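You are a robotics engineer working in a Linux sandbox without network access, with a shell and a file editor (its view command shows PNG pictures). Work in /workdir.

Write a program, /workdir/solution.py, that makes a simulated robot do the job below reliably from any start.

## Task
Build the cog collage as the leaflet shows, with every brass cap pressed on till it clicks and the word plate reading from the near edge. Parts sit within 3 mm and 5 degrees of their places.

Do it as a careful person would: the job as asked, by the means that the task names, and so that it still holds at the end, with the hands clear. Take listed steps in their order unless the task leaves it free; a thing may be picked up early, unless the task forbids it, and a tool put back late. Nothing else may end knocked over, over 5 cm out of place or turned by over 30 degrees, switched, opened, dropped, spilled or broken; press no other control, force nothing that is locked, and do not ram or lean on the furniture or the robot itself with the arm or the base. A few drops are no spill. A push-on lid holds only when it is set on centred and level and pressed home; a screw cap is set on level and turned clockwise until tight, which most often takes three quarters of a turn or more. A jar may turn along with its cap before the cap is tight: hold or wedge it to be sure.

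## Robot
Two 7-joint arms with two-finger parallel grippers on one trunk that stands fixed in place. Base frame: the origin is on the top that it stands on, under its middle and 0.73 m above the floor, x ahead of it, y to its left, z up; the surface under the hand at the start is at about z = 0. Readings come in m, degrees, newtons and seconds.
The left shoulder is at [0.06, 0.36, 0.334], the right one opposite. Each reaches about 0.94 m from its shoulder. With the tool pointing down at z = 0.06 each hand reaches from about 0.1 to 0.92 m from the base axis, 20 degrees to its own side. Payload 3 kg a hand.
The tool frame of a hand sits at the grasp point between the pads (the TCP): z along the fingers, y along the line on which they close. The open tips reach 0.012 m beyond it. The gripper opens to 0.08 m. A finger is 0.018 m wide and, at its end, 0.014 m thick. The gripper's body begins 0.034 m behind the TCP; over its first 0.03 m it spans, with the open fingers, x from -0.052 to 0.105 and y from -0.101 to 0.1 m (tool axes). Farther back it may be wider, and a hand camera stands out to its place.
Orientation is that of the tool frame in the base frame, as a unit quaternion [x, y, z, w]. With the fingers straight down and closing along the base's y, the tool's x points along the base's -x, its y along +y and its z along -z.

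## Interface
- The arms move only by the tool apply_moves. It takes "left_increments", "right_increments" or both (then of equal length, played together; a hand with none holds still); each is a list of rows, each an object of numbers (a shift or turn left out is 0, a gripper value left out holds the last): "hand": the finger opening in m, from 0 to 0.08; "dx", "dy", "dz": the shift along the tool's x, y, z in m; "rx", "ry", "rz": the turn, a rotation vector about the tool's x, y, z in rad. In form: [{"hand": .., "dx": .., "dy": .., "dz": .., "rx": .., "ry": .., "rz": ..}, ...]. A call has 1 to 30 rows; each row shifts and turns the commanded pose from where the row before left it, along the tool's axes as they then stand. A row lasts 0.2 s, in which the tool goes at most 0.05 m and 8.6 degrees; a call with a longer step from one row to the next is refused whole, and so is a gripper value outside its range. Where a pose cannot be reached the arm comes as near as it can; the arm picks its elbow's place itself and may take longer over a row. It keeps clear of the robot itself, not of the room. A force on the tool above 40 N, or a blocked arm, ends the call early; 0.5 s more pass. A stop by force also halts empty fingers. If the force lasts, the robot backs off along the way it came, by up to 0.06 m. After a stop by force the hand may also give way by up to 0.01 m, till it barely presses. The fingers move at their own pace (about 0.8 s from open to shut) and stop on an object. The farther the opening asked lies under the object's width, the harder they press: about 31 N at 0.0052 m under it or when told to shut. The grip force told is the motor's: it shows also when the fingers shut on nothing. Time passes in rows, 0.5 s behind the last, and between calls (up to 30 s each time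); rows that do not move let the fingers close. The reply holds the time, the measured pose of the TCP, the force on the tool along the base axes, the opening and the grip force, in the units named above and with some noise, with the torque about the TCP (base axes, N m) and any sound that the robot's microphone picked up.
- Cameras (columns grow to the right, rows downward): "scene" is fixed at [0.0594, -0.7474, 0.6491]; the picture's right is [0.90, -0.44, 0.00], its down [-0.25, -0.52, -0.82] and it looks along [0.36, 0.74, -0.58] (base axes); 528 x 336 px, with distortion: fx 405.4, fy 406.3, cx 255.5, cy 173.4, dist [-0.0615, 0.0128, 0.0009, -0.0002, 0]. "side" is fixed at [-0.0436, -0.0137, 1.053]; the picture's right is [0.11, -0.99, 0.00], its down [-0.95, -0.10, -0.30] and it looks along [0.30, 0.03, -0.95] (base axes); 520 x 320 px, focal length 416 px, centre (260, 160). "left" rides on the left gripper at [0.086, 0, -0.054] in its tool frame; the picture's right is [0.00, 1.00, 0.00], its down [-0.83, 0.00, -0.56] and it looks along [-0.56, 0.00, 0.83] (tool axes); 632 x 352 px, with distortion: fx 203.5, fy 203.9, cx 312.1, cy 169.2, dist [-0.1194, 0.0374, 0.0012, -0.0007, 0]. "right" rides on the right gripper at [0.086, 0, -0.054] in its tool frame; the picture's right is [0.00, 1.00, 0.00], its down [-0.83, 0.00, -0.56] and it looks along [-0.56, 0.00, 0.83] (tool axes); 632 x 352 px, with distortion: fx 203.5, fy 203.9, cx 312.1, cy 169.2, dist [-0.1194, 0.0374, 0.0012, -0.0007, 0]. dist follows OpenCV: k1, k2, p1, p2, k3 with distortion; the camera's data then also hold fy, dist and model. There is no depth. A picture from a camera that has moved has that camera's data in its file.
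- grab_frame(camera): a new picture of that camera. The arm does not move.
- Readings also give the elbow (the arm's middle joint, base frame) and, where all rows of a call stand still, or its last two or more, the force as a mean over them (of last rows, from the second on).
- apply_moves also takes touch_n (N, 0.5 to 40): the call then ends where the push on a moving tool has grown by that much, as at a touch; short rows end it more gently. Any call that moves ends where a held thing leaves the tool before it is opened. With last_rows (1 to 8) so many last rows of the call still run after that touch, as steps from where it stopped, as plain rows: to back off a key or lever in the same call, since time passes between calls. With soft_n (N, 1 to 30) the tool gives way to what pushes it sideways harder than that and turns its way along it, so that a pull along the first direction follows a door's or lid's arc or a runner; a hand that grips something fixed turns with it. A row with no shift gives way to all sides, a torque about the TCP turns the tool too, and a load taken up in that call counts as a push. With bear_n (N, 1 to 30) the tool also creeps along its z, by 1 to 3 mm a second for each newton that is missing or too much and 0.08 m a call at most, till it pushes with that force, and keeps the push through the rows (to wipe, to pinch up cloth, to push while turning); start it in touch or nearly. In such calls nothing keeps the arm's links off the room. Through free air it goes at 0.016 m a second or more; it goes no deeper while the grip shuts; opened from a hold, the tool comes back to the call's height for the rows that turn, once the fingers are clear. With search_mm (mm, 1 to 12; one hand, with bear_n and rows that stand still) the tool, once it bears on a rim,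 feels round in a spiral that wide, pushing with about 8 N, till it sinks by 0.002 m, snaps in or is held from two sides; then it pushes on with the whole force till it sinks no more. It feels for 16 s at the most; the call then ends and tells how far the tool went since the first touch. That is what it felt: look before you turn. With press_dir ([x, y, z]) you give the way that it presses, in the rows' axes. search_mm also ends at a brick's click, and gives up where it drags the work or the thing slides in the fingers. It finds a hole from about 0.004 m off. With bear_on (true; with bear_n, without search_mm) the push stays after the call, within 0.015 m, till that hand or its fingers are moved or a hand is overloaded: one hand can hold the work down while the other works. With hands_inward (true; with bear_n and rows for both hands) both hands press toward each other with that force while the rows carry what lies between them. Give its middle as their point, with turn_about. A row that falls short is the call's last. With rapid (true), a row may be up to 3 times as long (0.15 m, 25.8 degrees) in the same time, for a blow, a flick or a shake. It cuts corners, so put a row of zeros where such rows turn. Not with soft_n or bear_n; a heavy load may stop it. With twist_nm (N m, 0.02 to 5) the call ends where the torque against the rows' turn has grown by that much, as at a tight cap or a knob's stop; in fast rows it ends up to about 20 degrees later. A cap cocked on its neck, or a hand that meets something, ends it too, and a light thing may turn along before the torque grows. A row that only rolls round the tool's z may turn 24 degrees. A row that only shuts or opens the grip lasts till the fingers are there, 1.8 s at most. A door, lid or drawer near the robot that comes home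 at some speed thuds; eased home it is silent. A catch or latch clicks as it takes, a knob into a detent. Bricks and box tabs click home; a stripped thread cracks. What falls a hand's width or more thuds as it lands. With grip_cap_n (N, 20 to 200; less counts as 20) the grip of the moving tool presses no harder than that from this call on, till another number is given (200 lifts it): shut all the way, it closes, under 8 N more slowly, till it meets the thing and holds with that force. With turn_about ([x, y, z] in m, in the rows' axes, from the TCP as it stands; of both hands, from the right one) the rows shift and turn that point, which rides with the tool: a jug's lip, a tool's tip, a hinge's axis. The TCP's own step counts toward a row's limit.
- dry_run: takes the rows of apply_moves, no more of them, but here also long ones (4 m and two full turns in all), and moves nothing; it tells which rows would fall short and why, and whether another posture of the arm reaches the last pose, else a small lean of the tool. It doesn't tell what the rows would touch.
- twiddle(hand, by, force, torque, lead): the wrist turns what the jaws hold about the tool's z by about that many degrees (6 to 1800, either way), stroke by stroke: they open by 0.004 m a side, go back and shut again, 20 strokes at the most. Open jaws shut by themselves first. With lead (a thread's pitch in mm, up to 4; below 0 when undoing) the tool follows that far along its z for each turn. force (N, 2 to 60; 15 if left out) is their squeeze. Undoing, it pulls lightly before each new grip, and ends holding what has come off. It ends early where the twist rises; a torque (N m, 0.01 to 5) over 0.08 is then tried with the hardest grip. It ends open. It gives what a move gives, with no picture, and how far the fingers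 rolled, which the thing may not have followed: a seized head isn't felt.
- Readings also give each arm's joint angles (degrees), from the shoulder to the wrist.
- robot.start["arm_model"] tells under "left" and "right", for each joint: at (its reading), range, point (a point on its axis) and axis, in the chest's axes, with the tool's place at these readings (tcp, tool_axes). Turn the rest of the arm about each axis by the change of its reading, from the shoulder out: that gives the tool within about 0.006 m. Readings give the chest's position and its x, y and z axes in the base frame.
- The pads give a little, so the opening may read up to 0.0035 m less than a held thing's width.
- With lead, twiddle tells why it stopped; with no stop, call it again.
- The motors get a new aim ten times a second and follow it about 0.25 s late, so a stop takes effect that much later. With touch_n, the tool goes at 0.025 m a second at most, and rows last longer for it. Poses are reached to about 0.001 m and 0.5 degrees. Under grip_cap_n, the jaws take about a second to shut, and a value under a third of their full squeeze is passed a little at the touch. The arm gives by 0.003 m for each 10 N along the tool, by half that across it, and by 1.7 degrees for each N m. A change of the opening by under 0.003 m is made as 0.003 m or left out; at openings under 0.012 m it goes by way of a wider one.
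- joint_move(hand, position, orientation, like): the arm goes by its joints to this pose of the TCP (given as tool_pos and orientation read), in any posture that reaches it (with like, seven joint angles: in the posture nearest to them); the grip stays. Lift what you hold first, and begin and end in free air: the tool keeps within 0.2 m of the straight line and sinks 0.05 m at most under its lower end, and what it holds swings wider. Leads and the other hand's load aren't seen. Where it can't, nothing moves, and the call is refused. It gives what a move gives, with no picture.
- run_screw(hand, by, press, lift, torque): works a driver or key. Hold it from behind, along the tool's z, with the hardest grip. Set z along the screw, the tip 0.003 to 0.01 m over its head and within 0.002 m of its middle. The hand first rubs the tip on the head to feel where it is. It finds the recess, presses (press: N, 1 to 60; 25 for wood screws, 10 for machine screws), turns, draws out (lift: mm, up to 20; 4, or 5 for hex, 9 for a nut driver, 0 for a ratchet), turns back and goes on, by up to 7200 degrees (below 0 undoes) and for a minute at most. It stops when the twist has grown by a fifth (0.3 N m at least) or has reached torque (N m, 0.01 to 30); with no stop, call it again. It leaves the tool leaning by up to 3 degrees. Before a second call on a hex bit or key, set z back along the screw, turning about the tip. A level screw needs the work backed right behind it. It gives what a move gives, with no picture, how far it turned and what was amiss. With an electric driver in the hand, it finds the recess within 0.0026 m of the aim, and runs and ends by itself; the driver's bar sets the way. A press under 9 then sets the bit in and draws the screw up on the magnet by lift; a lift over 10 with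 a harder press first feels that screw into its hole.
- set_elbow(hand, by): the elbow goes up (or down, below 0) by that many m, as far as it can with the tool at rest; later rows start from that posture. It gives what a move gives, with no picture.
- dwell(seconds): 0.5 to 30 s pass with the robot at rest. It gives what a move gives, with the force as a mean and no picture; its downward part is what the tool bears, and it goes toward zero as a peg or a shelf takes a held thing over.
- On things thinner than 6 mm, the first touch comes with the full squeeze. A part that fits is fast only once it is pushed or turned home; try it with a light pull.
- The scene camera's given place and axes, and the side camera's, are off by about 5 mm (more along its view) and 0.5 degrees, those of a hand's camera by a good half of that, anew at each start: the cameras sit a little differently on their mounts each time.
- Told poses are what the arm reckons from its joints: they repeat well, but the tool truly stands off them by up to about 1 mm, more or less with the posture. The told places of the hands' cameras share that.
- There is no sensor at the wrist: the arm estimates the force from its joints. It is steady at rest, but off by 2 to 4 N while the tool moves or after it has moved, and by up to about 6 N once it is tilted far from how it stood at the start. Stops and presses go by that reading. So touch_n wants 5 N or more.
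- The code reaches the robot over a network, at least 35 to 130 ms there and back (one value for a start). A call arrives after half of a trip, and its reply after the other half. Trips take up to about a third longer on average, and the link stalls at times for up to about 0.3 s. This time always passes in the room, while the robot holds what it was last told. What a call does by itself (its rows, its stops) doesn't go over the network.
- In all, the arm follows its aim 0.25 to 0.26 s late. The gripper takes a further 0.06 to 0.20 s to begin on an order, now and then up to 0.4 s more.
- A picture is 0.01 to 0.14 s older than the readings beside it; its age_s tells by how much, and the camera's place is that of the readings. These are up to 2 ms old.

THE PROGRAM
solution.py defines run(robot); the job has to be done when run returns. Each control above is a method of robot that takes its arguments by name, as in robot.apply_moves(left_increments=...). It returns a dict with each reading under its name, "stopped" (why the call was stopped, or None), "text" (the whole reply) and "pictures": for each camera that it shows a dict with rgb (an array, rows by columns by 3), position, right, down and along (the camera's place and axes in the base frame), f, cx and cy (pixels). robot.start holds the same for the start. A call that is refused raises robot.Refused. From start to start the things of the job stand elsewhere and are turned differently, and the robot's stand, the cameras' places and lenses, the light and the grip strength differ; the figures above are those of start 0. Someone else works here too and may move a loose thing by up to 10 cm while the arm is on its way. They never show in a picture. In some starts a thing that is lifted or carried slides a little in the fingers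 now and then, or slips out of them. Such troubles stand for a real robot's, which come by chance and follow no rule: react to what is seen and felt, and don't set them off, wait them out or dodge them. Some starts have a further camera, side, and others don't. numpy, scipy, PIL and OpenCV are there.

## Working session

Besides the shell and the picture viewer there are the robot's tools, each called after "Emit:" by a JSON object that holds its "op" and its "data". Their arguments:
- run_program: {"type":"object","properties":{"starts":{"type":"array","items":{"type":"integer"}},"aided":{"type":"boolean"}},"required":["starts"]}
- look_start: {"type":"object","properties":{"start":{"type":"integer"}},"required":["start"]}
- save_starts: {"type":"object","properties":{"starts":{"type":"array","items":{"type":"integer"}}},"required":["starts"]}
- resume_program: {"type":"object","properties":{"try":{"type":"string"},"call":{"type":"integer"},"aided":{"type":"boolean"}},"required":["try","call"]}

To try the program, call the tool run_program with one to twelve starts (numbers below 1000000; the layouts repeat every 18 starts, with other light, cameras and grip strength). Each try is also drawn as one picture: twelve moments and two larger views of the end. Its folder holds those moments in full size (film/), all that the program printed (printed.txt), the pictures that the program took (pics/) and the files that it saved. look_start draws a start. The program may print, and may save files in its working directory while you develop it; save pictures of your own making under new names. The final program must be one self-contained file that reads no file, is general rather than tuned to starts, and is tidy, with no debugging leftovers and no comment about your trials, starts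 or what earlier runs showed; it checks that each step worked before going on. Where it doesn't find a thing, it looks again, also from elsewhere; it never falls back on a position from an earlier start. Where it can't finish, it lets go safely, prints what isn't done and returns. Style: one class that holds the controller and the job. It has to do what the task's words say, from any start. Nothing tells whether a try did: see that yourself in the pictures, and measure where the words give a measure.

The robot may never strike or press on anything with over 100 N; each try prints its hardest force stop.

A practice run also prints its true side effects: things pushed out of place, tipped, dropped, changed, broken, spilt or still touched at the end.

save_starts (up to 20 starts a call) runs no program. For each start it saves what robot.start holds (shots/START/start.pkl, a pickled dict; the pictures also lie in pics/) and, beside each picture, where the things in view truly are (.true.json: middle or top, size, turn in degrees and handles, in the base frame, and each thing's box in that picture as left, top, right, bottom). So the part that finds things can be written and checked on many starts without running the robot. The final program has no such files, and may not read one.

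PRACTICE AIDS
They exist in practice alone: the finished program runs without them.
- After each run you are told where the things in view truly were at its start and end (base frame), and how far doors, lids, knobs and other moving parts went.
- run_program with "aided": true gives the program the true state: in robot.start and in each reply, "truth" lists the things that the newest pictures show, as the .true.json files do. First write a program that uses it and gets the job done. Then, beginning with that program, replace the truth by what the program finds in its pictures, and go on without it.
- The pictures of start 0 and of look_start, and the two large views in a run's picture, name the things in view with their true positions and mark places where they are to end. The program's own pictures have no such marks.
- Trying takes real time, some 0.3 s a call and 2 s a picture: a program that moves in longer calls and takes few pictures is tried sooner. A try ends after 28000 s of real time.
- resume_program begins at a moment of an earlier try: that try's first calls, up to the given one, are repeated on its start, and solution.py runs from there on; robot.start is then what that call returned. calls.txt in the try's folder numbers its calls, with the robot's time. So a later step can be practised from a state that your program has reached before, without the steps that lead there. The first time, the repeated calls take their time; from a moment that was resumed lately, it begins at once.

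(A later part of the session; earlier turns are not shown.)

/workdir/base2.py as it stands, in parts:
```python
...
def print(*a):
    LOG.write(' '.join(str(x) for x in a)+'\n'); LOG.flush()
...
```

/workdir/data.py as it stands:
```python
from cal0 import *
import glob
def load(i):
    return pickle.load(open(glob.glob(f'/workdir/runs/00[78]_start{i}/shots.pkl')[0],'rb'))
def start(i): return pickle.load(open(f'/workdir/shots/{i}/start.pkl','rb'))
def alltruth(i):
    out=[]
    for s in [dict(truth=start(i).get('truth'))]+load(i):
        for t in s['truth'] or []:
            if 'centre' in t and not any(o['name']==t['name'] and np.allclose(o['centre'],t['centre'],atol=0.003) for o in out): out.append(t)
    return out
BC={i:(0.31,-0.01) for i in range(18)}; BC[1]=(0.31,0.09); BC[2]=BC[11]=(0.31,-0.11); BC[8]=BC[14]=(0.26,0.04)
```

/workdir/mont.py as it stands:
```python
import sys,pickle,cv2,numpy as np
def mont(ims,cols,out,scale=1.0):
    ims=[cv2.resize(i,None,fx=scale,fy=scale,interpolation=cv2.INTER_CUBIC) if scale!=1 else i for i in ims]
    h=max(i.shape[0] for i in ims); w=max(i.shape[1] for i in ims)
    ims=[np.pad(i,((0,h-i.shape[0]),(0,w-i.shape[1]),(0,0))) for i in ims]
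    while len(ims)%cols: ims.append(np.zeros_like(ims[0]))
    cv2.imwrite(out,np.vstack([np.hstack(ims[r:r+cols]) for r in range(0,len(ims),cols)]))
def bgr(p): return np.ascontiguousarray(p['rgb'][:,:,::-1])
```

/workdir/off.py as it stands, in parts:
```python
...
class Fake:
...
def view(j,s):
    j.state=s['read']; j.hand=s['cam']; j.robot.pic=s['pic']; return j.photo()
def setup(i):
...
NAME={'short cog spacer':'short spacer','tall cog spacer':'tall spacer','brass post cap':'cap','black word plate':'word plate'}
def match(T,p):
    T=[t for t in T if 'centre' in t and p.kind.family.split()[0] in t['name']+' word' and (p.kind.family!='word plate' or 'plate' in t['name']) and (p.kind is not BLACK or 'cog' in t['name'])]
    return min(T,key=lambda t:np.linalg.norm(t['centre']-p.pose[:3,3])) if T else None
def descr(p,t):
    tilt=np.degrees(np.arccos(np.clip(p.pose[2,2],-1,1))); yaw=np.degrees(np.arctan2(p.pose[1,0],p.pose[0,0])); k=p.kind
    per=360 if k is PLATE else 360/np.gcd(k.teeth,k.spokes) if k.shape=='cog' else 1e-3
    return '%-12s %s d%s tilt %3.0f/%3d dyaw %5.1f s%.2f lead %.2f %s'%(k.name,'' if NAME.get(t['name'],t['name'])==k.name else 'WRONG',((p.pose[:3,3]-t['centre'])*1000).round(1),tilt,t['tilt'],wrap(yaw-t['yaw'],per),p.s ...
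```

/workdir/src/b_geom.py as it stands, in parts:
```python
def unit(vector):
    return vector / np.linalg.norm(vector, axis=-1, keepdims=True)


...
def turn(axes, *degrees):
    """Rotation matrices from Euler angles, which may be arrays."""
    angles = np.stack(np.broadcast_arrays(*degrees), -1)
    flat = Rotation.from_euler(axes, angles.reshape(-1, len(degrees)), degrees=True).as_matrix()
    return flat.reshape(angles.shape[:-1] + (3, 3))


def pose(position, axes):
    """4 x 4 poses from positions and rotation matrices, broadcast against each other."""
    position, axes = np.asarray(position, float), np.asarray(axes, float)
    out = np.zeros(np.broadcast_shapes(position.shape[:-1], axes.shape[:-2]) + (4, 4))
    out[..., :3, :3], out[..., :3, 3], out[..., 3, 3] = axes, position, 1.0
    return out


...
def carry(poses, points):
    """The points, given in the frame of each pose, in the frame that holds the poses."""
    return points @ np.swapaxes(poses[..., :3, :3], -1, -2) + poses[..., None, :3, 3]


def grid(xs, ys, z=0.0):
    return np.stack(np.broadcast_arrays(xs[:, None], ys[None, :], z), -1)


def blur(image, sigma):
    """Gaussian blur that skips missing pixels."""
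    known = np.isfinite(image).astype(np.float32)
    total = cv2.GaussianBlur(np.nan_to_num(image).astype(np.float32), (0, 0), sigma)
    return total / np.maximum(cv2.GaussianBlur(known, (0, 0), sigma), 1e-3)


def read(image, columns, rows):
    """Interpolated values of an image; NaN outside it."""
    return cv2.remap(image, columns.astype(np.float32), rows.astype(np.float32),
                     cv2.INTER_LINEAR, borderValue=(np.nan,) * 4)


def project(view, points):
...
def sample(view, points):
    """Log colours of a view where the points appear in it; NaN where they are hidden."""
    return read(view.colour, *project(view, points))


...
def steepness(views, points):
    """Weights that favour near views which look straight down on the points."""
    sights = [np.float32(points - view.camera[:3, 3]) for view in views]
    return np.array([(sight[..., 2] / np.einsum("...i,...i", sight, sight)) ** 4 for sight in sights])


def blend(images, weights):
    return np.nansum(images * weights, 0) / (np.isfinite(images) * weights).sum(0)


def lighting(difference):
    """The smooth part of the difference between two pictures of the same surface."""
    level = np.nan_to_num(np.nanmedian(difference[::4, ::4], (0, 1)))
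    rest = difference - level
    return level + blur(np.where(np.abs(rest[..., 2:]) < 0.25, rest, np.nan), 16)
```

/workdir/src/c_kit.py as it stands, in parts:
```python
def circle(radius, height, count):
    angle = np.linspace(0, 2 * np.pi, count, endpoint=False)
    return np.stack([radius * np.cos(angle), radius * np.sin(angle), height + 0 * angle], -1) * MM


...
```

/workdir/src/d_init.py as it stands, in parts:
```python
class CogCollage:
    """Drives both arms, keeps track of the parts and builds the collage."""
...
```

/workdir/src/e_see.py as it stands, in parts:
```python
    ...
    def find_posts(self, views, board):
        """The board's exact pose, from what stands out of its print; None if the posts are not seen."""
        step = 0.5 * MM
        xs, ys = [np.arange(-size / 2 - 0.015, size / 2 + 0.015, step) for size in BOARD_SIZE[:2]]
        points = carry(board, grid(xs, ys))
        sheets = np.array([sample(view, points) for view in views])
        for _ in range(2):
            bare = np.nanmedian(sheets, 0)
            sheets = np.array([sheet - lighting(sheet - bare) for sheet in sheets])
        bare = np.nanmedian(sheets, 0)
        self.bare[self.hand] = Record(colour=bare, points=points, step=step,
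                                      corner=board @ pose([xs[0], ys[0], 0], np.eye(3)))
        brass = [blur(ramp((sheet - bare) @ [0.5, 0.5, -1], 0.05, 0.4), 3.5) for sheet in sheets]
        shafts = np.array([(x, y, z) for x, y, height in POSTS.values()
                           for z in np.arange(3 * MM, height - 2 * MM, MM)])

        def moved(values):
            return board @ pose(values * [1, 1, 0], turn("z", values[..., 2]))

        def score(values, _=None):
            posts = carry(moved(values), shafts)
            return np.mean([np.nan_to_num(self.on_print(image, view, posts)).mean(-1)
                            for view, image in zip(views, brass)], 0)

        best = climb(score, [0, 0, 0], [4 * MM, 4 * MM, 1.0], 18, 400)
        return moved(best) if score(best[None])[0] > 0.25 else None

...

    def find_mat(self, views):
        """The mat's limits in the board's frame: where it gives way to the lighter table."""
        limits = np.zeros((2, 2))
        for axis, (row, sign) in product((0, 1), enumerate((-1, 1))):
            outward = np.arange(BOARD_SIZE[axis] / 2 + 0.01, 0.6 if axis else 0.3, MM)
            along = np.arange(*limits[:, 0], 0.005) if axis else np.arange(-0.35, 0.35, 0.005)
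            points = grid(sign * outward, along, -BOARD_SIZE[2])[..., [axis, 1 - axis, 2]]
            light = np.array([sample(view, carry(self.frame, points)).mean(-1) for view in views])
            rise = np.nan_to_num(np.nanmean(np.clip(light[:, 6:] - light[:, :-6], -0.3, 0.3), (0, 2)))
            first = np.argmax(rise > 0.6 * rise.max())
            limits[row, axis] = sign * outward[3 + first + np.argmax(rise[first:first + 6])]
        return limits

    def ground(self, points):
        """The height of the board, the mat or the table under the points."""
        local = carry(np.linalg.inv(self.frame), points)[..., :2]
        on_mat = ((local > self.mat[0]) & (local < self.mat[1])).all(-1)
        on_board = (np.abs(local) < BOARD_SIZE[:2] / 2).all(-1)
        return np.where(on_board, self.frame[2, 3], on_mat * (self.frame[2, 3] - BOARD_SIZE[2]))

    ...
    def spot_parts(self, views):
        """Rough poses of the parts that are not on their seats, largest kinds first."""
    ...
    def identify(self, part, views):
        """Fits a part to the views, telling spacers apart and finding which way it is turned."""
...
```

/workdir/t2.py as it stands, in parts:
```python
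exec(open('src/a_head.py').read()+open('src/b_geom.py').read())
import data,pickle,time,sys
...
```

View /workdir/start0/pics/000_side.png

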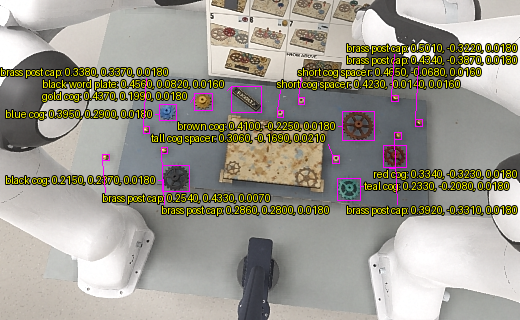

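View /workdir/start0/pics/000_scene.png

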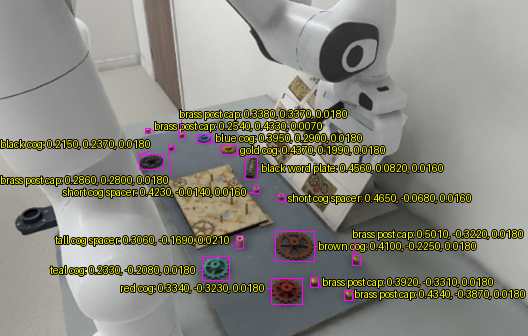

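```bash
cd /workdir; cat base2.py kin.py; cat t3.py t4.py t5.py | head -120; ls runs/005_start7 runs/006_start7 runs/009_start3; ls v | head -80
```

```text
import pickle,time,cv2
LOG=open('log.txt','w')
def print(*a):
    LOG.write(' '.join(str(x) for x in a)+'\n'); LOG.flush()
def down(yaw=0.0, pitch=0.0, roll=0.0):
    R=Rot.from_euler('z',yaw,degrees=True)*Rot.from_quat([0,1,0,0])*Rot.from_euler('y',pitch,degrees=True)*Rot.from_euler('x',roll,degrees=True)
    return R.as_matrix()
CAM=np.array([0.086,0,-0.054])
class B:
    def __init__(s,robot):
        s.r=robot; s.last=robot.start; s.shots=[]; s.arm={h:Arm(robot.start,h) for h in ('left','right')}
        s.cmd={h:s.pose(h) for h in ('left','right')}
    def pose(s,h):
        return np.array(s.last[h+'_tool_pos']),Rot.from_quat(s.last[h+'_orientation']).as_matrix()
    def q(s,h): return np.radians(s.last[h+'_joint angles'])
    def rows(s,h,p,R,step=0.045,rstep=8.0,hand=None):
        p0,R0=s.pose(h)
        rv=Rot.from_matrix(R0.T@R).as_rotvec()
        n=max(1,int(np.ceil(max(np.linalg.norm(p-p0)/step,np.degrees(np.linalg.norm(rv))/rstep))))
        rows=[];Rc=R0
        for i in range(n):
            d=Rc.T@(p-p0)/n
            row=dict(dx=d[0],dy=d[1],dz=d[2],rx=rv[0]/n,ry=rv[1]/n,rz=rv[2]/n)
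            row={k:float(v) for k,v in row.items()}
            if hand is not None: row['hand']=hand
            rows.append(row); Rc=Rc@Rot.from_rotvec(rv/n).as_matrix()
        return rows
    def report(s,h,what,p,R):
        q,Q=s.pose(h); e=np.degrees(np.linalg.norm(Rot.from_matrix(Q.T@R).as_rotvec()))
        bad=s.last['stopped'] or np.linalg.norm(q-p)>0.003 or e>2
        s.cmd[h]=(p,R) if not bad else s.pose(h)
        extra=[l for l in s.last['text'].split('\n') if not l.startswith(('left_','right_','time_s','chest','left joints','right joints'))]
        print(h[0],what,np.round(p*1000,1),'err',np.round((q-p)*1000,1),'rot %.1f'%e,s.last['stopped'] or '','F',s.last[h+'_contact_force'],'o',s.last[h+'_opening'],'t',s.last['time_s'],extra or '')
        return not bad
    def go(s,h,p,R=None,step=0.045,hand=None,still=0,**kw):
        p=np.array(p,float)
        if R is None: R=s.cmd[h][1]
        rows=s.rows(h,p,R,step,hand=hand)+[{'dz':0.0}]*still
        for i in range(0,len(rows),30):
            s.last=s.r.apply_moves(**{h+'_increments':rows[i:i+30]},**kw)
            if s.last['stopped']: break
        return s.report(h,'go',p,R)
    def jm(s,h,p,R,like=None):
        p=np.array(p,float)
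        kw={} if like is None else dict(like=[float(v) for v in np.degrees(like)])
        try: s.last=s.r.joint_move(hand=h,position=p.tolist(),orientation=Rot.from_matrix(R).as_quat().tolist(),**kw)
        except s.r.Refused as e:
            print('REFUSED',h,p,e); return False
        return s.report(h,'jm',p,R)
    def dry(s,h,p,R):
        t=time.time(); r=s.r.dry_run(**{h+'_increments':s.rows(h,np.array(p,float),R,0.1,20)})
        print('DRY',h,p,{k:v for k,v in r.items() if k!='truth'}); return r
    def shot(s,cam,tag=''):
        r=s.r.grab_frame(camera=cam)
        p=r['pictures'][cam]
        s.shots.append(dict(tag=tag,cam=cam,pic=p,truth=r.get('truth'),read={k:v for k,v in s.last.items() if k!='pictures'}))
        return p
    def look(s,h,target,dist,yaw,pitch,tag):
        R=down(yaw,pitch)
        cam=np.array(target)-R@np.array([-0.56,0,0.8285])*dist
        s.go(h,cam-R@CAM,R)
        s.shot(h,tag)
    def save(s):
        pickle.dump(s.shots,open('shots.pkl','wb'))
    def grip(s,h,w,**kw):
        s.last=s.r.apply_moves(**{h+'_increments':[{'hand':w}]},**kw); s.report(h,'grip',*s.pose(h)); print('   ff',s.last[h+'_finger_force'])
    def fine(s,h,p,R,n=2):
        for i in range(n): s.go(h,p,R)
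    def tr(s,name,p):
        T=[t for t in s.last['truth'] if t['name']==name]
        if T:
            t=min(T,key=lambda t:np.linalg.norm(np.array(t['centre'][:2])-p[:2])); print('   TRUE',t['name'],t['centre'],t['tilt'])
import numpy as np
from scipy.spatial.transform import Rotation as Rot
class Arm:
    def __init__(s,start,h):
        m=start['arm_model'][h]; c=np.array(start['chest position'])
        s.at=np.radians(m['at']); s.lim=np.radians(m['range'])
        s.pt=np.array(m['point'])+c; s.ax=np.array(m['axis'],float); s.ax/=np.linalg.norm(s.ax,axis=1)[:,None]
        s.tcp=np.array(m['tcp'])+c; s.R0=Rot.from_matrix(np.array(m['tool_axes']).T).as_matrix()
    def fk(s,q):
        q=np.atleast_2d(q); n=len(q)
        R=np.tile(np.eye(3),(n,1,1)); t=np.zeros((n,3)); P=[];A=[]
        for j in range(7):
            P.append(R@s.pt[j]+t); A.append(R@s.ax[j])
            Rj=Rot.from_rotvec(np.outer(q[:,j]-s.at[j],s.ax[j])).as_matrix()
            t=t+np.einsum('nij,nj->ni',R,s.pt[j]-Rj@s.pt[j]); R=R@Rj
        return R@s.tcp+t,R@s.R0,np.stack(P,1),np.stack(A,1)
    def ik(s,p,R,q,it=40):
        q=np.atleast_2d(q).copy()
        for _ in range(it):
            x,Q,P,A=s.fk(q)
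            e=np.hstack([p-x,0.3*Rot.from_matrix(R@Q.transpose(0,2,1)).as_rotvec()])
            J=np.concatenate([np.cross(A,x[:,None]-P),0.3*A],2).transpose(0,2,1)
            d=np.einsum('nij,ni->nj',J,np.linalg.solve(J@J.transpose(0,2,1)+1e-4*np.eye(6),e[...,None])[...,0])
            d*=np.minimum(1,0.5/(np.abs(d).max(1,keepdims=True)+1e-9))
            q=np.clip(q+d,s.lim[:,0],s.lim[:,1])
        return q,np.linalg.norm(e,axis=1)
    def clearance(s,q):
        x,R,P,A=s.fk(q); S=P[:,0]; W=P[:,4]; E=P[:,3]
        pts=[(W,0.055),(W+0.07*A[:,5],0.05),(W-0.07*A[:,5],0.05),(P[:,6],0.048),(P[:,6]-0.107*R[:,:,2],0.05),(P[:,6]-0.16*R[:,:,2],0.045),(0.7*W+0.3*E,0.06)]
        for a,b,c,r in [(0,0.08,-0.06,0.03),(0,-0.08,-0.06,0.03),(-0.02,0,-0.06,0.035),(0.086,0,-0.06,0.03),(0,0,0,0.02)]:
            pts.append((x+R@np.array([a,b,c]),r))
        out=[]
        for p,r in pts:
            d=p-S
            col=np.sqrt(d[:,0]**2+d[:,1]**2+np.maximum(d[:,2],0)**2)-0.07
            t=np.clip(np.einsum('ni,ni->n',d,A[:,1]),-0.07,0.07)
            sh=np.linalg.norm(d-t[:,None]*A[:,1],axis=1)-0.06
            out.append(np.minimum(col,sh)-r)
        return np.min(out,0)
    def margin(s,q):
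        return np.degrees(np.minimum(q-s.lim[:,0],s.lim[:,1]-q).min(-1))
    def solve(s,p,R,n=80,seed=0):
        rng=np.random.default_rng(seed)
        q,e=s.ik(np.array(p),R,rng.uniform(s.lim[:,0],s.lim[:,1],(n,7)),50)
        return q[e<2e-4]
from t2 import *
shaft=np.array([[x,y,z] for x,y,h in POSTS.values() for z in np.arange(3*MM,h-2*MM,1*MM)])
mv=lambda t:pose(t*[1,1,0],turn('z',t[...,2]))
R=[];EE=[];out={}
for i in range(18):
    V=[mkview(s) for s in data.load(i)]
    b,size=find_board([v for v in V if v.tag=='survey'])
    for h in SIDE:
        W=[v for v in V if v.hand==h and v.tag=='board']+[v for v in V if v.hand==h and v.tag=='survey'][1:]
        board,mount,n,e=calibrate(W,b)
        board=pose(board[:3,3],np.eye(3))
        xs,ys,M,L=bare(W,board); inv=np.linalg.inv(board)
        yel=lambda l:(l[...,0]+l[...,1])/2-l[...,2]
        D=[blur(ramp(yel(l)-yel(M),0.05,0.4),3.5) for l in L]
        def ev(P):
            s=0
            for v,d in zip(W,D):
                q=on_level(carry(inv,v.camera[None,:3,3])[0],P,0)
                s=s+np.nan_to_num(read(d,(q[...,1]-ys[0])/(0.5*MM),(q[...,0]-xs[0])/(0.5*MM)))
            return s.mean(-1)/len(W)
        t=climb(lambda t,_:ev(carry(mv(t),shaft)),[0,0,0],[3*MM,3*MM,0.7],16,300)
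        out[i,h]=(mount,board@mv(t))
        R.append([*((board[:2,3]+t[:2])*1000+25)%50-25,t[2],board[2,3]*1000,e,n.min()])
        each=[]
        for x,y,hh in POSTS.values():
            sh=np.array([[x,y,z] for z in np.arange(3*MM,hh-2*MM,1*MM)])
            each.append(climb(lambda u,_:ev(carry(mv(t),sh)+np.c_[u,0*u[:,0]][:,None]),[0,0],[MM,MM],10))
        EE.append(each)
print(np.mean(R,0),np.std(R,0)); print(np.median(EE,0).T*1000,np.std(EE,0).T.mean(0)*1000)
pickle.dump(out,open('cal.pkl','wb'))
from t2 import *
cal=pickle.load(open('cal.pkl','rb'))
acc=[]
for st in (7,8):
    for s in pickle.load(open(f'runs/005_start{st}/shots.pkl','rb')):
        if 'plate' not in s['tag']: continue
        v=mkview(s); m=cal[st,v.hand][0]; v.camera=v.told@pose(m[:3],Rotation.from_rotvec(m[3:]).as_matrix())
        t=[t for t in s['truth'] if t['name']==s['tag']][0]
        P=pose(t['centre'],turn('z',t['yaw']))
        xs=np.arange(-0.046,0.04601,0.00025); ys=np.arange(0.012,-0.01201,-0.00025)
        def im(P): 
            c=sample(v,carry(P,grid(xs,ys,0.0045).transpose(1,0,2))); return np.nan_to_num(c[...,0]-np.nanmean(c[...,0]))
        holes=np.array([[-0.037,0,0.0045],[0.037,0,0.0045]])
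        best=min((blur(im(P@pose([dx,dy,0],turn('z',a))),6)[48,[36,332]].sum()-blur(im(P@pose([dx,dy,0],turn('z',a))),2)[[9,87],30:-30].mean()*3,dx,dy,a) for dx in np.arange(-3,4)*0.0003 for dy in np.arange(-3,4)*0.0003 for a in (-0.6,-0.3,0,0.3,0.6))
        print(best); acc.append(im(P@pose([best[1],best[2],0],turn('z',best[3]))))
A=np.mean(acc,0); cv2.imwrite('v/a.png',cv2.resize(np.clip(128+A*150,0,255).astype(np.uint8),None,fx=3,fy=3))
W=cv2.resize(A[48-20:48+20,184-124:184+124],(62,10),interpolation=cv2.INTER_AREA)
th=np.percentile(W,60)
for r in W: print(''.join('#' if x>th else '.' for x in r))
B=(W>th)*1.; print(np.corrcoef(B.ravel(),W.ravel())[0,1],np.corrcoef(B[::-1,::-1].ravel(),W.ravel())[0,1])
from off import *
import cProfile,pstats
out={}
def main():
  for i in (13,0,14):
    j,V,tags=setup(i); P=j.spot_parts(V)
    for axis,sign,lo,hi in ((0,-1,.104,.13),(0,1,.18,.216),(1,-1,.39,.416),(1,1,.39,.416)):
        outward=np.arange(lo,hi,2*MM); along=np.arange(-.1,.18,0.005) if axis else np.arange(0.24,0.38,0.005)*np.resize([1,-1],29)
        pts=grid(sign*outward,along,-BOARD_SIZE[2])[...,[axis,1-axis,2]]; pts=carry(j.frame,pts); W=steepness(V,pts)
        C=np.array([sample(v,pts) for v in V])
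        print(i,axis,sign,int(lo*1000),(np.nanmedian(blend(C.mean(-1),W),1)*100).round().astype(int),(np.nanmedian(blend(C@[1,0,-1],W),1)*100).round().astype(int))
cProfile.run('main()','prof'); pstats.Stats('prof').sort_stats('cumtime').print_stats(16)
runs/005_start7:
calls.txt
film
film.png
pics
printed.txt
shots.pkl
solution.py

runs/006_start7:
calls.txt
film
film.png
log.txt
pics
printed.txt
shots.pkl
solution.py

runs/009_start3:
calls.txt
film
film.png
log.txt
pics
printed.txt
shots.pkl
solution.py
a.png
b.png
left0.png
left1.png
right0.png
right1.png
scene0.png
scene1.png
side0.png
side1.png
```

```bash
cd /workdir; export OMP_NUM_THREADS=1
python - <<'E'
import re
s=open('src/e_see.py').read()
old=s[s.index('    def find_mat'):s.index('    def ground')]
new='''    def find_mat(self, views):
        """The mat's limits in the board's frame: where it gives way to the warmer table."""
        limits = np.zeros((2, 2))
        for axis, (row, sign) in product((0, 1), enumerate((-1, 1))):
            outward = np.arange(BOARD_SIZE[axis] / 2 + 0.015, 0.6 if axis else 0.3, MM)
            along = np.arange(*limits[:, 0], 0.005) if axis else np.arange(0.24, 0.38, 0.005) * np.resize([1, -1], 28)
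            points = carry(self.frame, grid(sign * outward, along, -BOARD_SIZE[2])[..., [axis, 1 - axis, 2]])
            warmth = blend([sample(view, points) @ [1, 0, -1] for view in views], steepness(views, points))
            warmth = np.nan_to_num(median(warmth.T))
            rise = warmth[6:] - warmth[:-6]
            first = np.argmax(rise > 0.05)
            limits[row, axis] = sign * outward[3 + first + np.argmax(rise[first:first + 6])]
        return limits

'''
new=new.replace("np.arange(0.24, 0.38, 0.005) * np.resize([1, -1], 28)","np.linspace(0.24, 0.38, 30) * np.resize([1, -1], 30)")
s=s.replace(old,new)
s=s.replace("np.nanmedian(sheets, 0)","median(sheets)")
open('src/e_see.py','w').write(s)
s=open('src/b_geom.py').read()
s=s.replace('''def read(image''','''def median(stack):
    """The median along the first axis, skipping missing values."""
    ordered, count = np.sort(stack, 0), np.isfinite(stack).sum(0, keepdims=True)
    return sum(np.take_along_axis(ordered, index // 2, 0)[0] for index in (count - 1, count)) / 2


def read(image''')
old=s[s.index('def lighting'):]
new='''def lighting(difference):
    """The smooth part of the difference between two pictures of the same surface."""
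    coarse = difference[::4, ::4]
    level = np.nan_to_num(median(coarse.reshape(-1, 3)))
    rest = np.where(np.abs(coarse - level)[..., 2:] < 0.25, coarse - level, np.nan)
    return level + cv2.resize(blur(rest, 4), difference.shape[1::-1])
'''
s=s.replace(old,new)
open('src/b_geom.py','w').write(s)
E
cat > t5.py <<'E'
from off import *
for i in range(18):
    t=time.time(); j,V,tags=setup(i); t1=time.time(); P=j.spot_parts(V); t2=time.time()
    T=data.alltruth(i)
    print(i,'%.1f %.1f'%(t1-t,t2-t1),(j.mat*1000).ravel().round(),[((j.board[h][:3,3]*1000).round(1),round(np.degrees(j.board[h][1,0]),2)) for h in SIDE])
    pickle.dump((j.board,j.mount,j.bare,j.mat,j.grey),open(f'/tmp/su{i}.pkl','wb'))
    for p in P:
        t=match(T,p)
        if p.score<0.6 or np.linalg.norm(t['centre']-p.pose[:3,3])>0.005: print('    ',p.pose[:3,3].round(3),descr(p,t))
E
python t5.py
```

```text
0 9.9 4.8 [-113. -399.  194.  399.] [(array([310.2,  -9.5,  23.1]), np.float64(0.06)), (array([309.9,  -9.9,  22.7]), np.float64(-0.09))]
     [ 0.47 -0.07  0.02] cap           d[-36.2 254.8  -0.3] tilt   0/  0 dyaw  -0.0 s0.58 lead 0.00 
     [ 0.31 -0.17  0.02] short spacer WRONG d[ 0.6  0.1 -5.3] tilt   0/  0 dyaw  -0.0 s0.83 lead 0.00 
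1 10.3 5.1 [-114. -400.  195.  399.] [(array([310.2,  89.7,  23.2]), np.float64(0.05)), (array([310. ,  90.2,  23.5]), np.float64(0.07))]
     [0.44 0.31 0.02] gold cog      d[-0.2 -0.6  0.5] tilt   0/  0 dyaw   8.5 s0.55 lead 0.00 
2 6.4 3.9 [-115. -400.  193.  400.] [(array([ 309.8, -109.2,   22.8]), np.float64(-0.04)), (array([ 309.7, -110.1,   22.9]), np.float64(-0.03))]
     [0.17 0.1  0.01] black cog     d[ 4.8 -1.  -6. ] tilt   0/ 10 dyaw -27.0 s0.84 lead 0.00 
     [ 0.48 -0.38  0.02] short spacer WRONG d[-1.5 -0.1 -5.1] tilt   0/  0 dyaw  -0.0 s0.98 lead 0.00 
3 7.1 3.9 [-114. -399.  193.  399.] [(array([309.9, -10. ,  22.8]), np.float64(0.03)), (array([309.9, -10.1,  23.4]), np.float64(-0.13))]
     [ 0.43 -0.1   0.02] cap           d[-58.3 212.7   0.4] tilt   0/  0 dyaw   0.0 s0.59 lead 0.00 
     [ 0.38 -0.31  0.02] short spacer WRONG d[-0.8 -2.2 -4.6] tilt   0/  0 dyaw   0.0 s0.87 lead 0.00 
     [0.64 0.25 0.01] short spacer  d[218.5 277.2 -11. ] tilt   0/  0 dyaw   0.0 s0.24 lead 0.00 
4 6.4 4.1 [-115. -398.  195.  398.] [(array([310.1, -10. ,  22.9]), np.float64(-0.03)), (array([309.7,  -9.9,  22.8]), np.float64(0.08))]
     [ 0.46 -0.14  0.02] cap           d[ 62.9 165.3  -0.2] tilt   0/  0 dyaw   0.0 s0.57 lead 0.00 
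     [ 0.49 -0.23  0.02] short spacer WRONG d[-1.   0.3 -5.2] tilt   0/  0 dyaw   0.0 s0.80 lead 0.00 
     [ 0.5  -0.23  0.02] short spacer WRONG d[13.  -1.7 -5.2] tilt   0/  0 dyaw   0.0 s0.49 lead 0.00 
5 6.1 3.6 [-114. -399.  195.  399.] [(array([310.3, -10.7,  23. ]), np.float64(-0.25)), (array([310.1, -10. ,  23.3]), np.float64(-0.07))]
     [ 0.61 -0.23  0.01] short spacer  d[ 158.8 -116.4  -11. ] tilt   0/  0 dyaw   0.0 s0.75 lead 0.00 
6 6.5 3.8 [-114. -399.  195.  399.] [(array([310.7,  -9.9,  23. ]), np.float64(0.03)), (array([309.5, -10.1,  23.2]), np.float64(-0.07))]
     [ 0.47 -0.1   0.02] cap           d[ 63.4 222.7   0.2] tilt   0/  0 dyaw   0.0 s0.55 lead 0.00 
     [ 0.48 -0.23  0.02] short spacer WRONG d[ 2.3 -0.3 -4.8] tilt   0/  0 dyaw   0.0 s0.87 lead 0.00 
7 6.4 4.7 [-114. -400.  195.  397.] [(array([309.9,  -9.9,  23.6]), np.float64(-0.13)), (array([310. ,  -9.6,  23.3]), np.float64(0.05))]
     [ 0.19 -0.19  0.01] teal cog      d[ 1.2 -0.7 -9. ] tilt   0/ 19 dyaw -27.9 s0.74 lead 0.00 
     [ 0.5  -0.08  0.02] short spacer  d[13.1 -2.4  0.3] tilt   0/  0 dyaw  -0.0 s0.25 lead 0.00 
8 8.3 4.1 [-114. -400.  194.  399.] [(array([259.9,  40.1,  23.1]), np.float64(-0.1)), (array([259.9,  40.1,  23.1]), np.float64(-0.11))]
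     [0.15 0.24 0.02] black cog     d[-1.7  1.3  0.1] tilt   0/  0 dyaw   4.9 s0.57 lead 0.00 
9 9.2 4.7 [-113. -399.  196.  398.] [(array([310.1,  -9.8,  23. ]), np.float64(-0.19)), (array([309.9,  -9.6,  23.4]), np.float64(0.02))]
     [ 0.46 -0.02  0.02] cap           d[ 60.9 288.5   0.4] tilt   0/  0 dyaw  -0.0 s0.53 lead 0.00 
     [ 0.49 -0.3   0.02] short spacer WRONG d[-0.9  2.5 -4.6] tilt   0/  0 dyaw  -0.0 s0.85 lead 0.00 
     [ 0.51 -0.31  0.01] short spacer WRONG d[ 15.1  -5.5 -16. ] tilt   0/  0 dyaw  -0.0 s0.70 lead 0.00 
10 6.5 4.4 [-114. -398.  194.  398.] [(array([310.2, -10.1,  23.4]), np.float64(-0.09)), (array([309.5, -10. ,  23.2]), np.float64(0.04))]
     [ 0.6  -0.23  0.01] cap           d[ 93.6  97.2 -11. ] tilt   0/  0 dyaw   0.0 s0.68 lead 0.00 
11 10.9 4.7 [-115. -400.  193.  400.] [(array([ 310.2, -110.1,   22.8]), np.float64(-0.02)), (array([ 310.4, -111. ,   23.3]), np.float64(-0.1))]
     [ 0.34 -0.28  0.02] short spacer WRONG d[ 0.1 -3.  -4.7] tilt   0/  0 dyaw  -0.0 s0.92 lead 0.00 
12 6.5 4.2 [-115. -400.  194.  397.] [(array([310.3,  -9.9,  23. ]), np.float64(-0.02)), (array([310.5,  -9.3,  22.9]), np.float64(-0.05))]
     [ 0.42 -0.1   0.02] cap           d[-75.6 245.7  -0.1] tilt   0/  0 dyaw  -0.0 s0.57 lead 0.00 
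     [ 0.45 -0.3   0.02] short spacer WRONG d[ 0.3  2.6 -5.1] tilt   0/  0 dyaw  -0.0 s0.81 lead 0.00 
     [0.64 0.25 0.01] short spacer  d[203.7 241.5 -11. ] tilt   0/  0 dyaw  -0.0 s0.41 lead 0.00 
13 8.2 4.3 [-115. -399.  194.  398.] [(array([310.3,  -9.9,  23. ]), np.float64(-0.17)), (array([310.2,  -9.5,  22.9]), np.float64(-0.07))]
     [ 0.42 -0.09  0.02] cap           d[ 38.1 220.3  -0.1] tilt   0/  0 dyaw   0.0 s0.59 lead 0.00 
     [ 0.46 -0.15  0.02] short spacer WRONG d[ 0.   0.3 -5.1] tilt   0/  0 dyaw   0.0 s0.80 lead 0.00 
     [0.49 0.39 0.01] short spacer  d[ 68.7 483.3 -11. ] tilt   0/  0 dyaw   0.0 s0.23 lead 0.00 
14 7.7 4.6 [-115. -399.  194.  398.] [(array([260. ,  -9.7,  22.6]), np.float64(-0.01)), (array([260.2, -10.1,  23.2]), np.float64(0.02))]
     [ 0.13 -0.21  0.01] teal cog      d[ 2.3  0.8 -7. ] tilt   0/ 15 dyaw   8.0 s0.84 lead 0.00 
     [0.59 0.27 0.01] short spacer  d[149.1 330.  -11. ] tilt   0/  0 dyaw   0.0 s0.47 lead 0.00 
15 6.2 4.1 [-114. -399.  109.  398.] [(array([310.5,  -9.8,  23.1]), np.float64(-0.07)), (array([309.8,  -9.8,  22.6]), np.float64(0.01))]
     [ 0.56 -0.28  0.01] word plate    d[ 102.8 -338.7  -11.5] tilt   0/  0 dyaw  86.0 s0.40 lead 0.00 
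     [ 0.47 -0.4   0.01] cap           d[  6.8   2.2 -11. ] tilt   0/  0 dyaw   0.0 s1.00 lead 0.00 
     [ 0.42 -0.11  0.01] cap           d[-20.2 228.2 -11. ] tilt   0/  0 dyaw   0.0 s0.25 lead 0.00 
     [0.09 0.53 0.01] short spacer  d[-404.3  544.2  -11. ] tilt   0/  0 dyaw   0.0 s0.20 lead 0.00 
16 8.1 5.3 [-116. -400.  194.  398.] [(array([309.5,  -9. ,  22.8]), np.float64(-0.11)), (array([310.2,  -9.7,  23. ]), np.float64(0.3))]
     [ 0.44 -0.4   0.02] short spacer WRONG d[ 3.3  2.  -5. ] tilt   0/  0 dyaw  -0.0 s0.82 lead 0.00 
17 6.7 3.6 [-115. -399.  194.  398.] [(array([309.7, -10.2,  23.4]), np.float64(-0.13)), (array([309.9, -10.2,  22.9]), np.float64(-0.12))]
     [0.63 0.2  0.01] short spacer  d[163.4  16.1 -11. ] tilt   0/  0 dyaw  -0.0 s0.63 lead 0.00 
```

```bash
cd /workdir; export OMP_NUM_THREADS=1
python - <<'E'
s=open('src/e_see.py').read()
old=s[s.index("            warmth = np.nan_to_num(median(warmth.T))"):s.index("        return limits")]
new='''            warmth = median(warmth.T)
            table = np.nan_to_num(np.clip(warmth - np.nanmedian(warmth[:15]), 0, 0.11) - 0.055)
            limits[row, axis] = sign * outward[np.argmin(np.cumsum(table))]
'''
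s=s.replace(old,new)
open('src/e_see.py','w').write(s)
E
cat >> off.py <<'E'
def quick(i):
    S=data.load(i); j=CogCollage(Fake(S[0]['read']))
    j.board,j.mount,j.bare,j.mat,j.grey=pickle.load(open(f'/tmp/su{i}.pkl','rb')); j.frame=j.board['right']
    return j,S
E
cat > t5.py <<'E'
from off import *
for i in range(18):
    j,S=quick(i); m=j.mat; j.mat=None; V=[view(j,s) for s in S if s['tag']!='leaf']
    print(i,(j.find_mat(V)*1000).ravel().round())
E
python t5.py
python - <<'E'
import pickle
for st in (7,8):
    S=pickle.load(open(f'/workdir/runs/005_start{st}/shots.pkl','rb'))
    print([(s['cam'][0],s['tag']) for s in S])
E
```

```text
0 [-115. -398.  194.  399.]
1 [-114. -399.  193.  399.]
2 [-114. -399.  190.  398.]
3 [-114. -398.  193.  398.]
4 [-114. -397.  193.  398.]
5 [-114. -398.  195.  398.]
6 [-114. -397.  195.  398.]
7 [-114. -399.  194.  398.]
8 [-114. -398.  194.  400.]
9 [-113. -397.  194.  398.]
10 [-113. -398.  195.  397.]
11 [-114. -400.  192.  399.]
12 [-115. -399.  193.  396.]
13 [-115. -398.  195.  398.]
14 [-115. -397.  193.  399.]
15 [-113. -396.  197.  398.]
16 [-116. -398.  189.  398.]
17 [-114. -399.  194.  398.]
[('r', 'board'), ('r', 'board'), ('r', 'board'), ('r', 'board'), ('r', 'board'), ('r', 'board'), ('r', 'board'), ('r', 'board'), ('r', 'brown cog'), ('r', 'brown cog'), ('r', 'black cog'), ('r', 'black cog'), ('r', 'short cog spacer'), ('r', 'short cog spacer'), ('r', 'tall cog spacer'), ('r', 'tall cog spacer'), ('r', 'brass post cap'), ('r', 'brass post cap'), ('r', 'brass post cap'), ('r', 'brass post cap'), ('r', 'brass post cap'), ('r', 'brass post cap'), ('l', 'board'), ('l', 'board'), ('l', 'board'), ('l', 'board'), ('l', 'board'), ('l', 'board'), ('l', 'board'), ('l', 'board'), ('l', 'blue cog'), ('l', 'blue cog'), ('l',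 'teal cog'), ('l', 'teal cog'), ('l', 'gold cog'), ('l', 'gold cog'), ('l', 'short cog spacer'), ('l', 'short cog spacer'), ('l', 'red cog'), ('l', 'red cog'), ('l', 'black word plate'), ('l', 'black word plate')]
[('r', 'board'), ('r', 'board'), ('r', 'board'), ('r', 'board'), ('r', 'board'), ('r', 'board'), ('r', 'board'), ('r', 'board'), ('r', 'brown cog'), ('r', 'brown cog'), ('r', 'blue cog'), ('r', 'blue cog'), ('r', 'short cog spacer'), ('r', 'short cog spacer'), ('r', 'brass post cap'), ('r', 'brass post cap'), ('l', 'board'), ('l', 'board'), ('l', 'board'), ('l', 'board'), ('l', 'board'), ('l', 'board'), ('l', 'board'), ('l', 'board'), ('l', 'teal cog'), ('l', 'teal cog'), ('l', 'short cog spacer'), ('l', 'short cog spacer'), ('l', 'gold cog'), ('l', 'gold cog'), ('l', 'red cog'), ('l', 'red cog'), ('l', 'tall cog spacer'), ('l', 'tall cog spacer'), ('l', 'black word plate'), ('l', 'black word plate'), ('l', 'brass post cap'), ('l', 'brass post cap')]
```

```bash
cd /workdir; export OMP_NUM_THREADS=1
cat > t6.py <<'E'
from off import *
K={k.name:k for k in (BLUE,BLACK,BROWN,GOLD,TEAL,RED,SHORT,TALL,CAP,PLATE)}
rng=np.random.default_rng(1)
def draw(v,p):
    im=np.uint8(np.clip(np.nan_to_num(np.exp(v.colour))*110,0,255))
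    c,r=project(v,p.pose[None,:3,3]); z=6 if p.kind.shape=='peg' else 2; h=150//z
    M=np.float32([[z,0,150-z*c[0]],[0,z,150-z*r[0]]]); o=cv2.warpAffine(im,M,(300,300),flags=cv2.INTER_CUBIC)
    a,b=project(v,carry(p.pose,p.kind.outline))
    for x,y in zip(a,b): cv2.circle(o,(int(round(150+z*(x-c[0]))),int(round(150+z*(y-r[0])))),1,(255,0,255),-1)
    return o
ims=[]
for st in (7,8):
    j,_=quick(st)
    S=[s for s in pickle.load(open(f'runs/005_start{st}/shots.pkl','rb')) if s['tag']!='board']
    for a,b in zip(S[::2],S[1::2]):
        V=[view(j,a),view(j,b)]
        cam=V[0].camera
        T=[t for t in a['truth'] if t['name']==a['tag']]
        t=max(T,key=lambda t:unit(t['centre']-cam[:3,3])@cam[:3,2])
        k=K[NAME.get(t['name'],t['name'])]
        p0=pose(np.array(t['centre'])+rng.normal(0,0.002,3),turn('z',(t['yaw']+rng.normal(0,4))%180))
        t0=time.time(); p=j.identify(Record(kind=k,pose=p0),V)
        print(st,descr(p,t),'%.1fs'%(time.time()-t0))
        ims+=[draw(v,p) for v in V]
ims+=[ims[0]*0]*(-len(ims)%10)
im=np.vstack([np.hstack(ims[i:i+10]) for i in range(0,len(ims),10)])
cv2.imwrite('v/a.png',cv2.resize(im,None,fx=0.66,fy=0.66,interpolation=cv2.INTER_AREA)[...,::-1])
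E
python t6.py
```

```text
7 brown cog     d[0.7 0.5 0.3] tilt   0/  0 dyaw   0.0 s0.96 lead 1.00 [0.97 0.96] 0.5s
7 black cog     d[ 2.  -3.6  3.1] tilt   5/  0 dyaw  33.8 s0.62 lead 1.00 [0.72 0.52] 0.2s
7 short spacer  d[-0.8  1.1  2.5] tilt   0/  0 dyaw  -0.0 s0.96 lead 0.26 [1.   0.92] 0.7s
7 tall spacer   d[0.5 0.4 0.3] tilt   0/  0 dyaw   0.0 s0.96 lead 0.35 [0.91 1.01] 0.8s
7 cap           d[ 0.5  0.4 -2.3] tilt 160/  0 dyaw   0.0 s0.83 lead 0.00 [0.81 0.85] 0.4s
7 cap           d[ 0.1  0.2 -0.8] tilt  18/  0 dyaw   0.0 s0.86 lead 0.15 [0.84 0.88] 0.5s
7 cap           d[ 1.5  0.5 -3.8] tilt 162/  0 dyaw   0.0 s0.86 lead 0.00 [0.84 0.88] 0.5s
7 blue cog      d[-0.1 -0.3  0.3] tilt   0/  0 dyaw  -0.2 s0.98 lead 1.00 [0.97 0.98] 0.2s
7 teal cog      d[0.4 0.9 2.3] tilt  20/ 19 dyaw  -3.0 s0.97 lead 1.00 [0.97 0.98] 0.2s
7 gold cog      d[-0.7  0.3  0.3] tilt   0/  0 dyaw   0.3 s0.99 lead 1.00 [0.98 0.99] 0.2s
7 short spacer  d[-1.2  0.1  2.3] tilt   0/  0 dyaw   0.0 s1.02 lead 0.26 [0.98 1.06] 0.9s
7 red cog       d[ 0.4 -0.   0.3] tilt   0/  0 dyaw  -0.3 s0.98 lead 1.00 [0.98 0.98] 0.3s
7 word plate    d[-1.2  0.   1.3] tilt   8/  0 dyaw  -0.4 s0.54 lead 0.32 [0.61 0.48] 0.2s
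8 brown cog     d[ 0.6 -0.3  0.1] tilt   0/  0 dyaw  -0.0 s0.97 lead 1.00 [0.97 0.97] 0.3s
8 blue cog      d[-0.3  0.7  0.1] tilt   0/  0 dyaw  -0.0 s0.94 lead 1.00 [0.93 0.94] 0.2s
8 short spacer  d[-0.5  0.2  0.1] tilt 180/  0 dyaw  -0.0 s1.05 lead 0.26 [1.03 1.07] 1.0s
8 cap           d[0.6 0.  0.9] tilt 162/164 dyaw   0.0 s1.01 lead 0.24 [0.97 1.04] 0.7s
8 teal cog      d[0.8 0.5 0.1] tilt   0/  0 dyaw  -0.4 s0.98 lead 1.00 [0.98 0.98] 0.2s
8 short spacer  d[-0.7  0.4  0. ] tilt   0/180 dyaw   0.0 s0.90 lead 0.24 [0.87 0.94] 0.9s
8 gold cog      d[-0.4 -0.1  0.1] tilt   0/  0 dyaw  -0.1 s0.99 lead 1.00 [0.99 0.99] 0.2s
8 red cog       d[ 0.3 -0.1  0.1] tilt   0/  0 dyaw  -0.0 s0.98 lead 1.00 [0.98 0.99] 0.3s
8 tall spacer   d[ 0.1 -0.2  0.1] tilt   0/  0 dyaw  -0.0 s1.02 lead 0.35 [0.97 1.06] 1.0s
8 word plate    d[-2.4 -1.3  3.8] tilt  13/  0 dyaw  -3.5 s0.49 lead 0.06 [0.41 0.56] 0.2s
8 cap           d[-1.1 -1.2 -4.5] tilt 161/  0 dyaw  -0.0 s0.86 lead 0.00 [0.83 0.89] 0.6s
```

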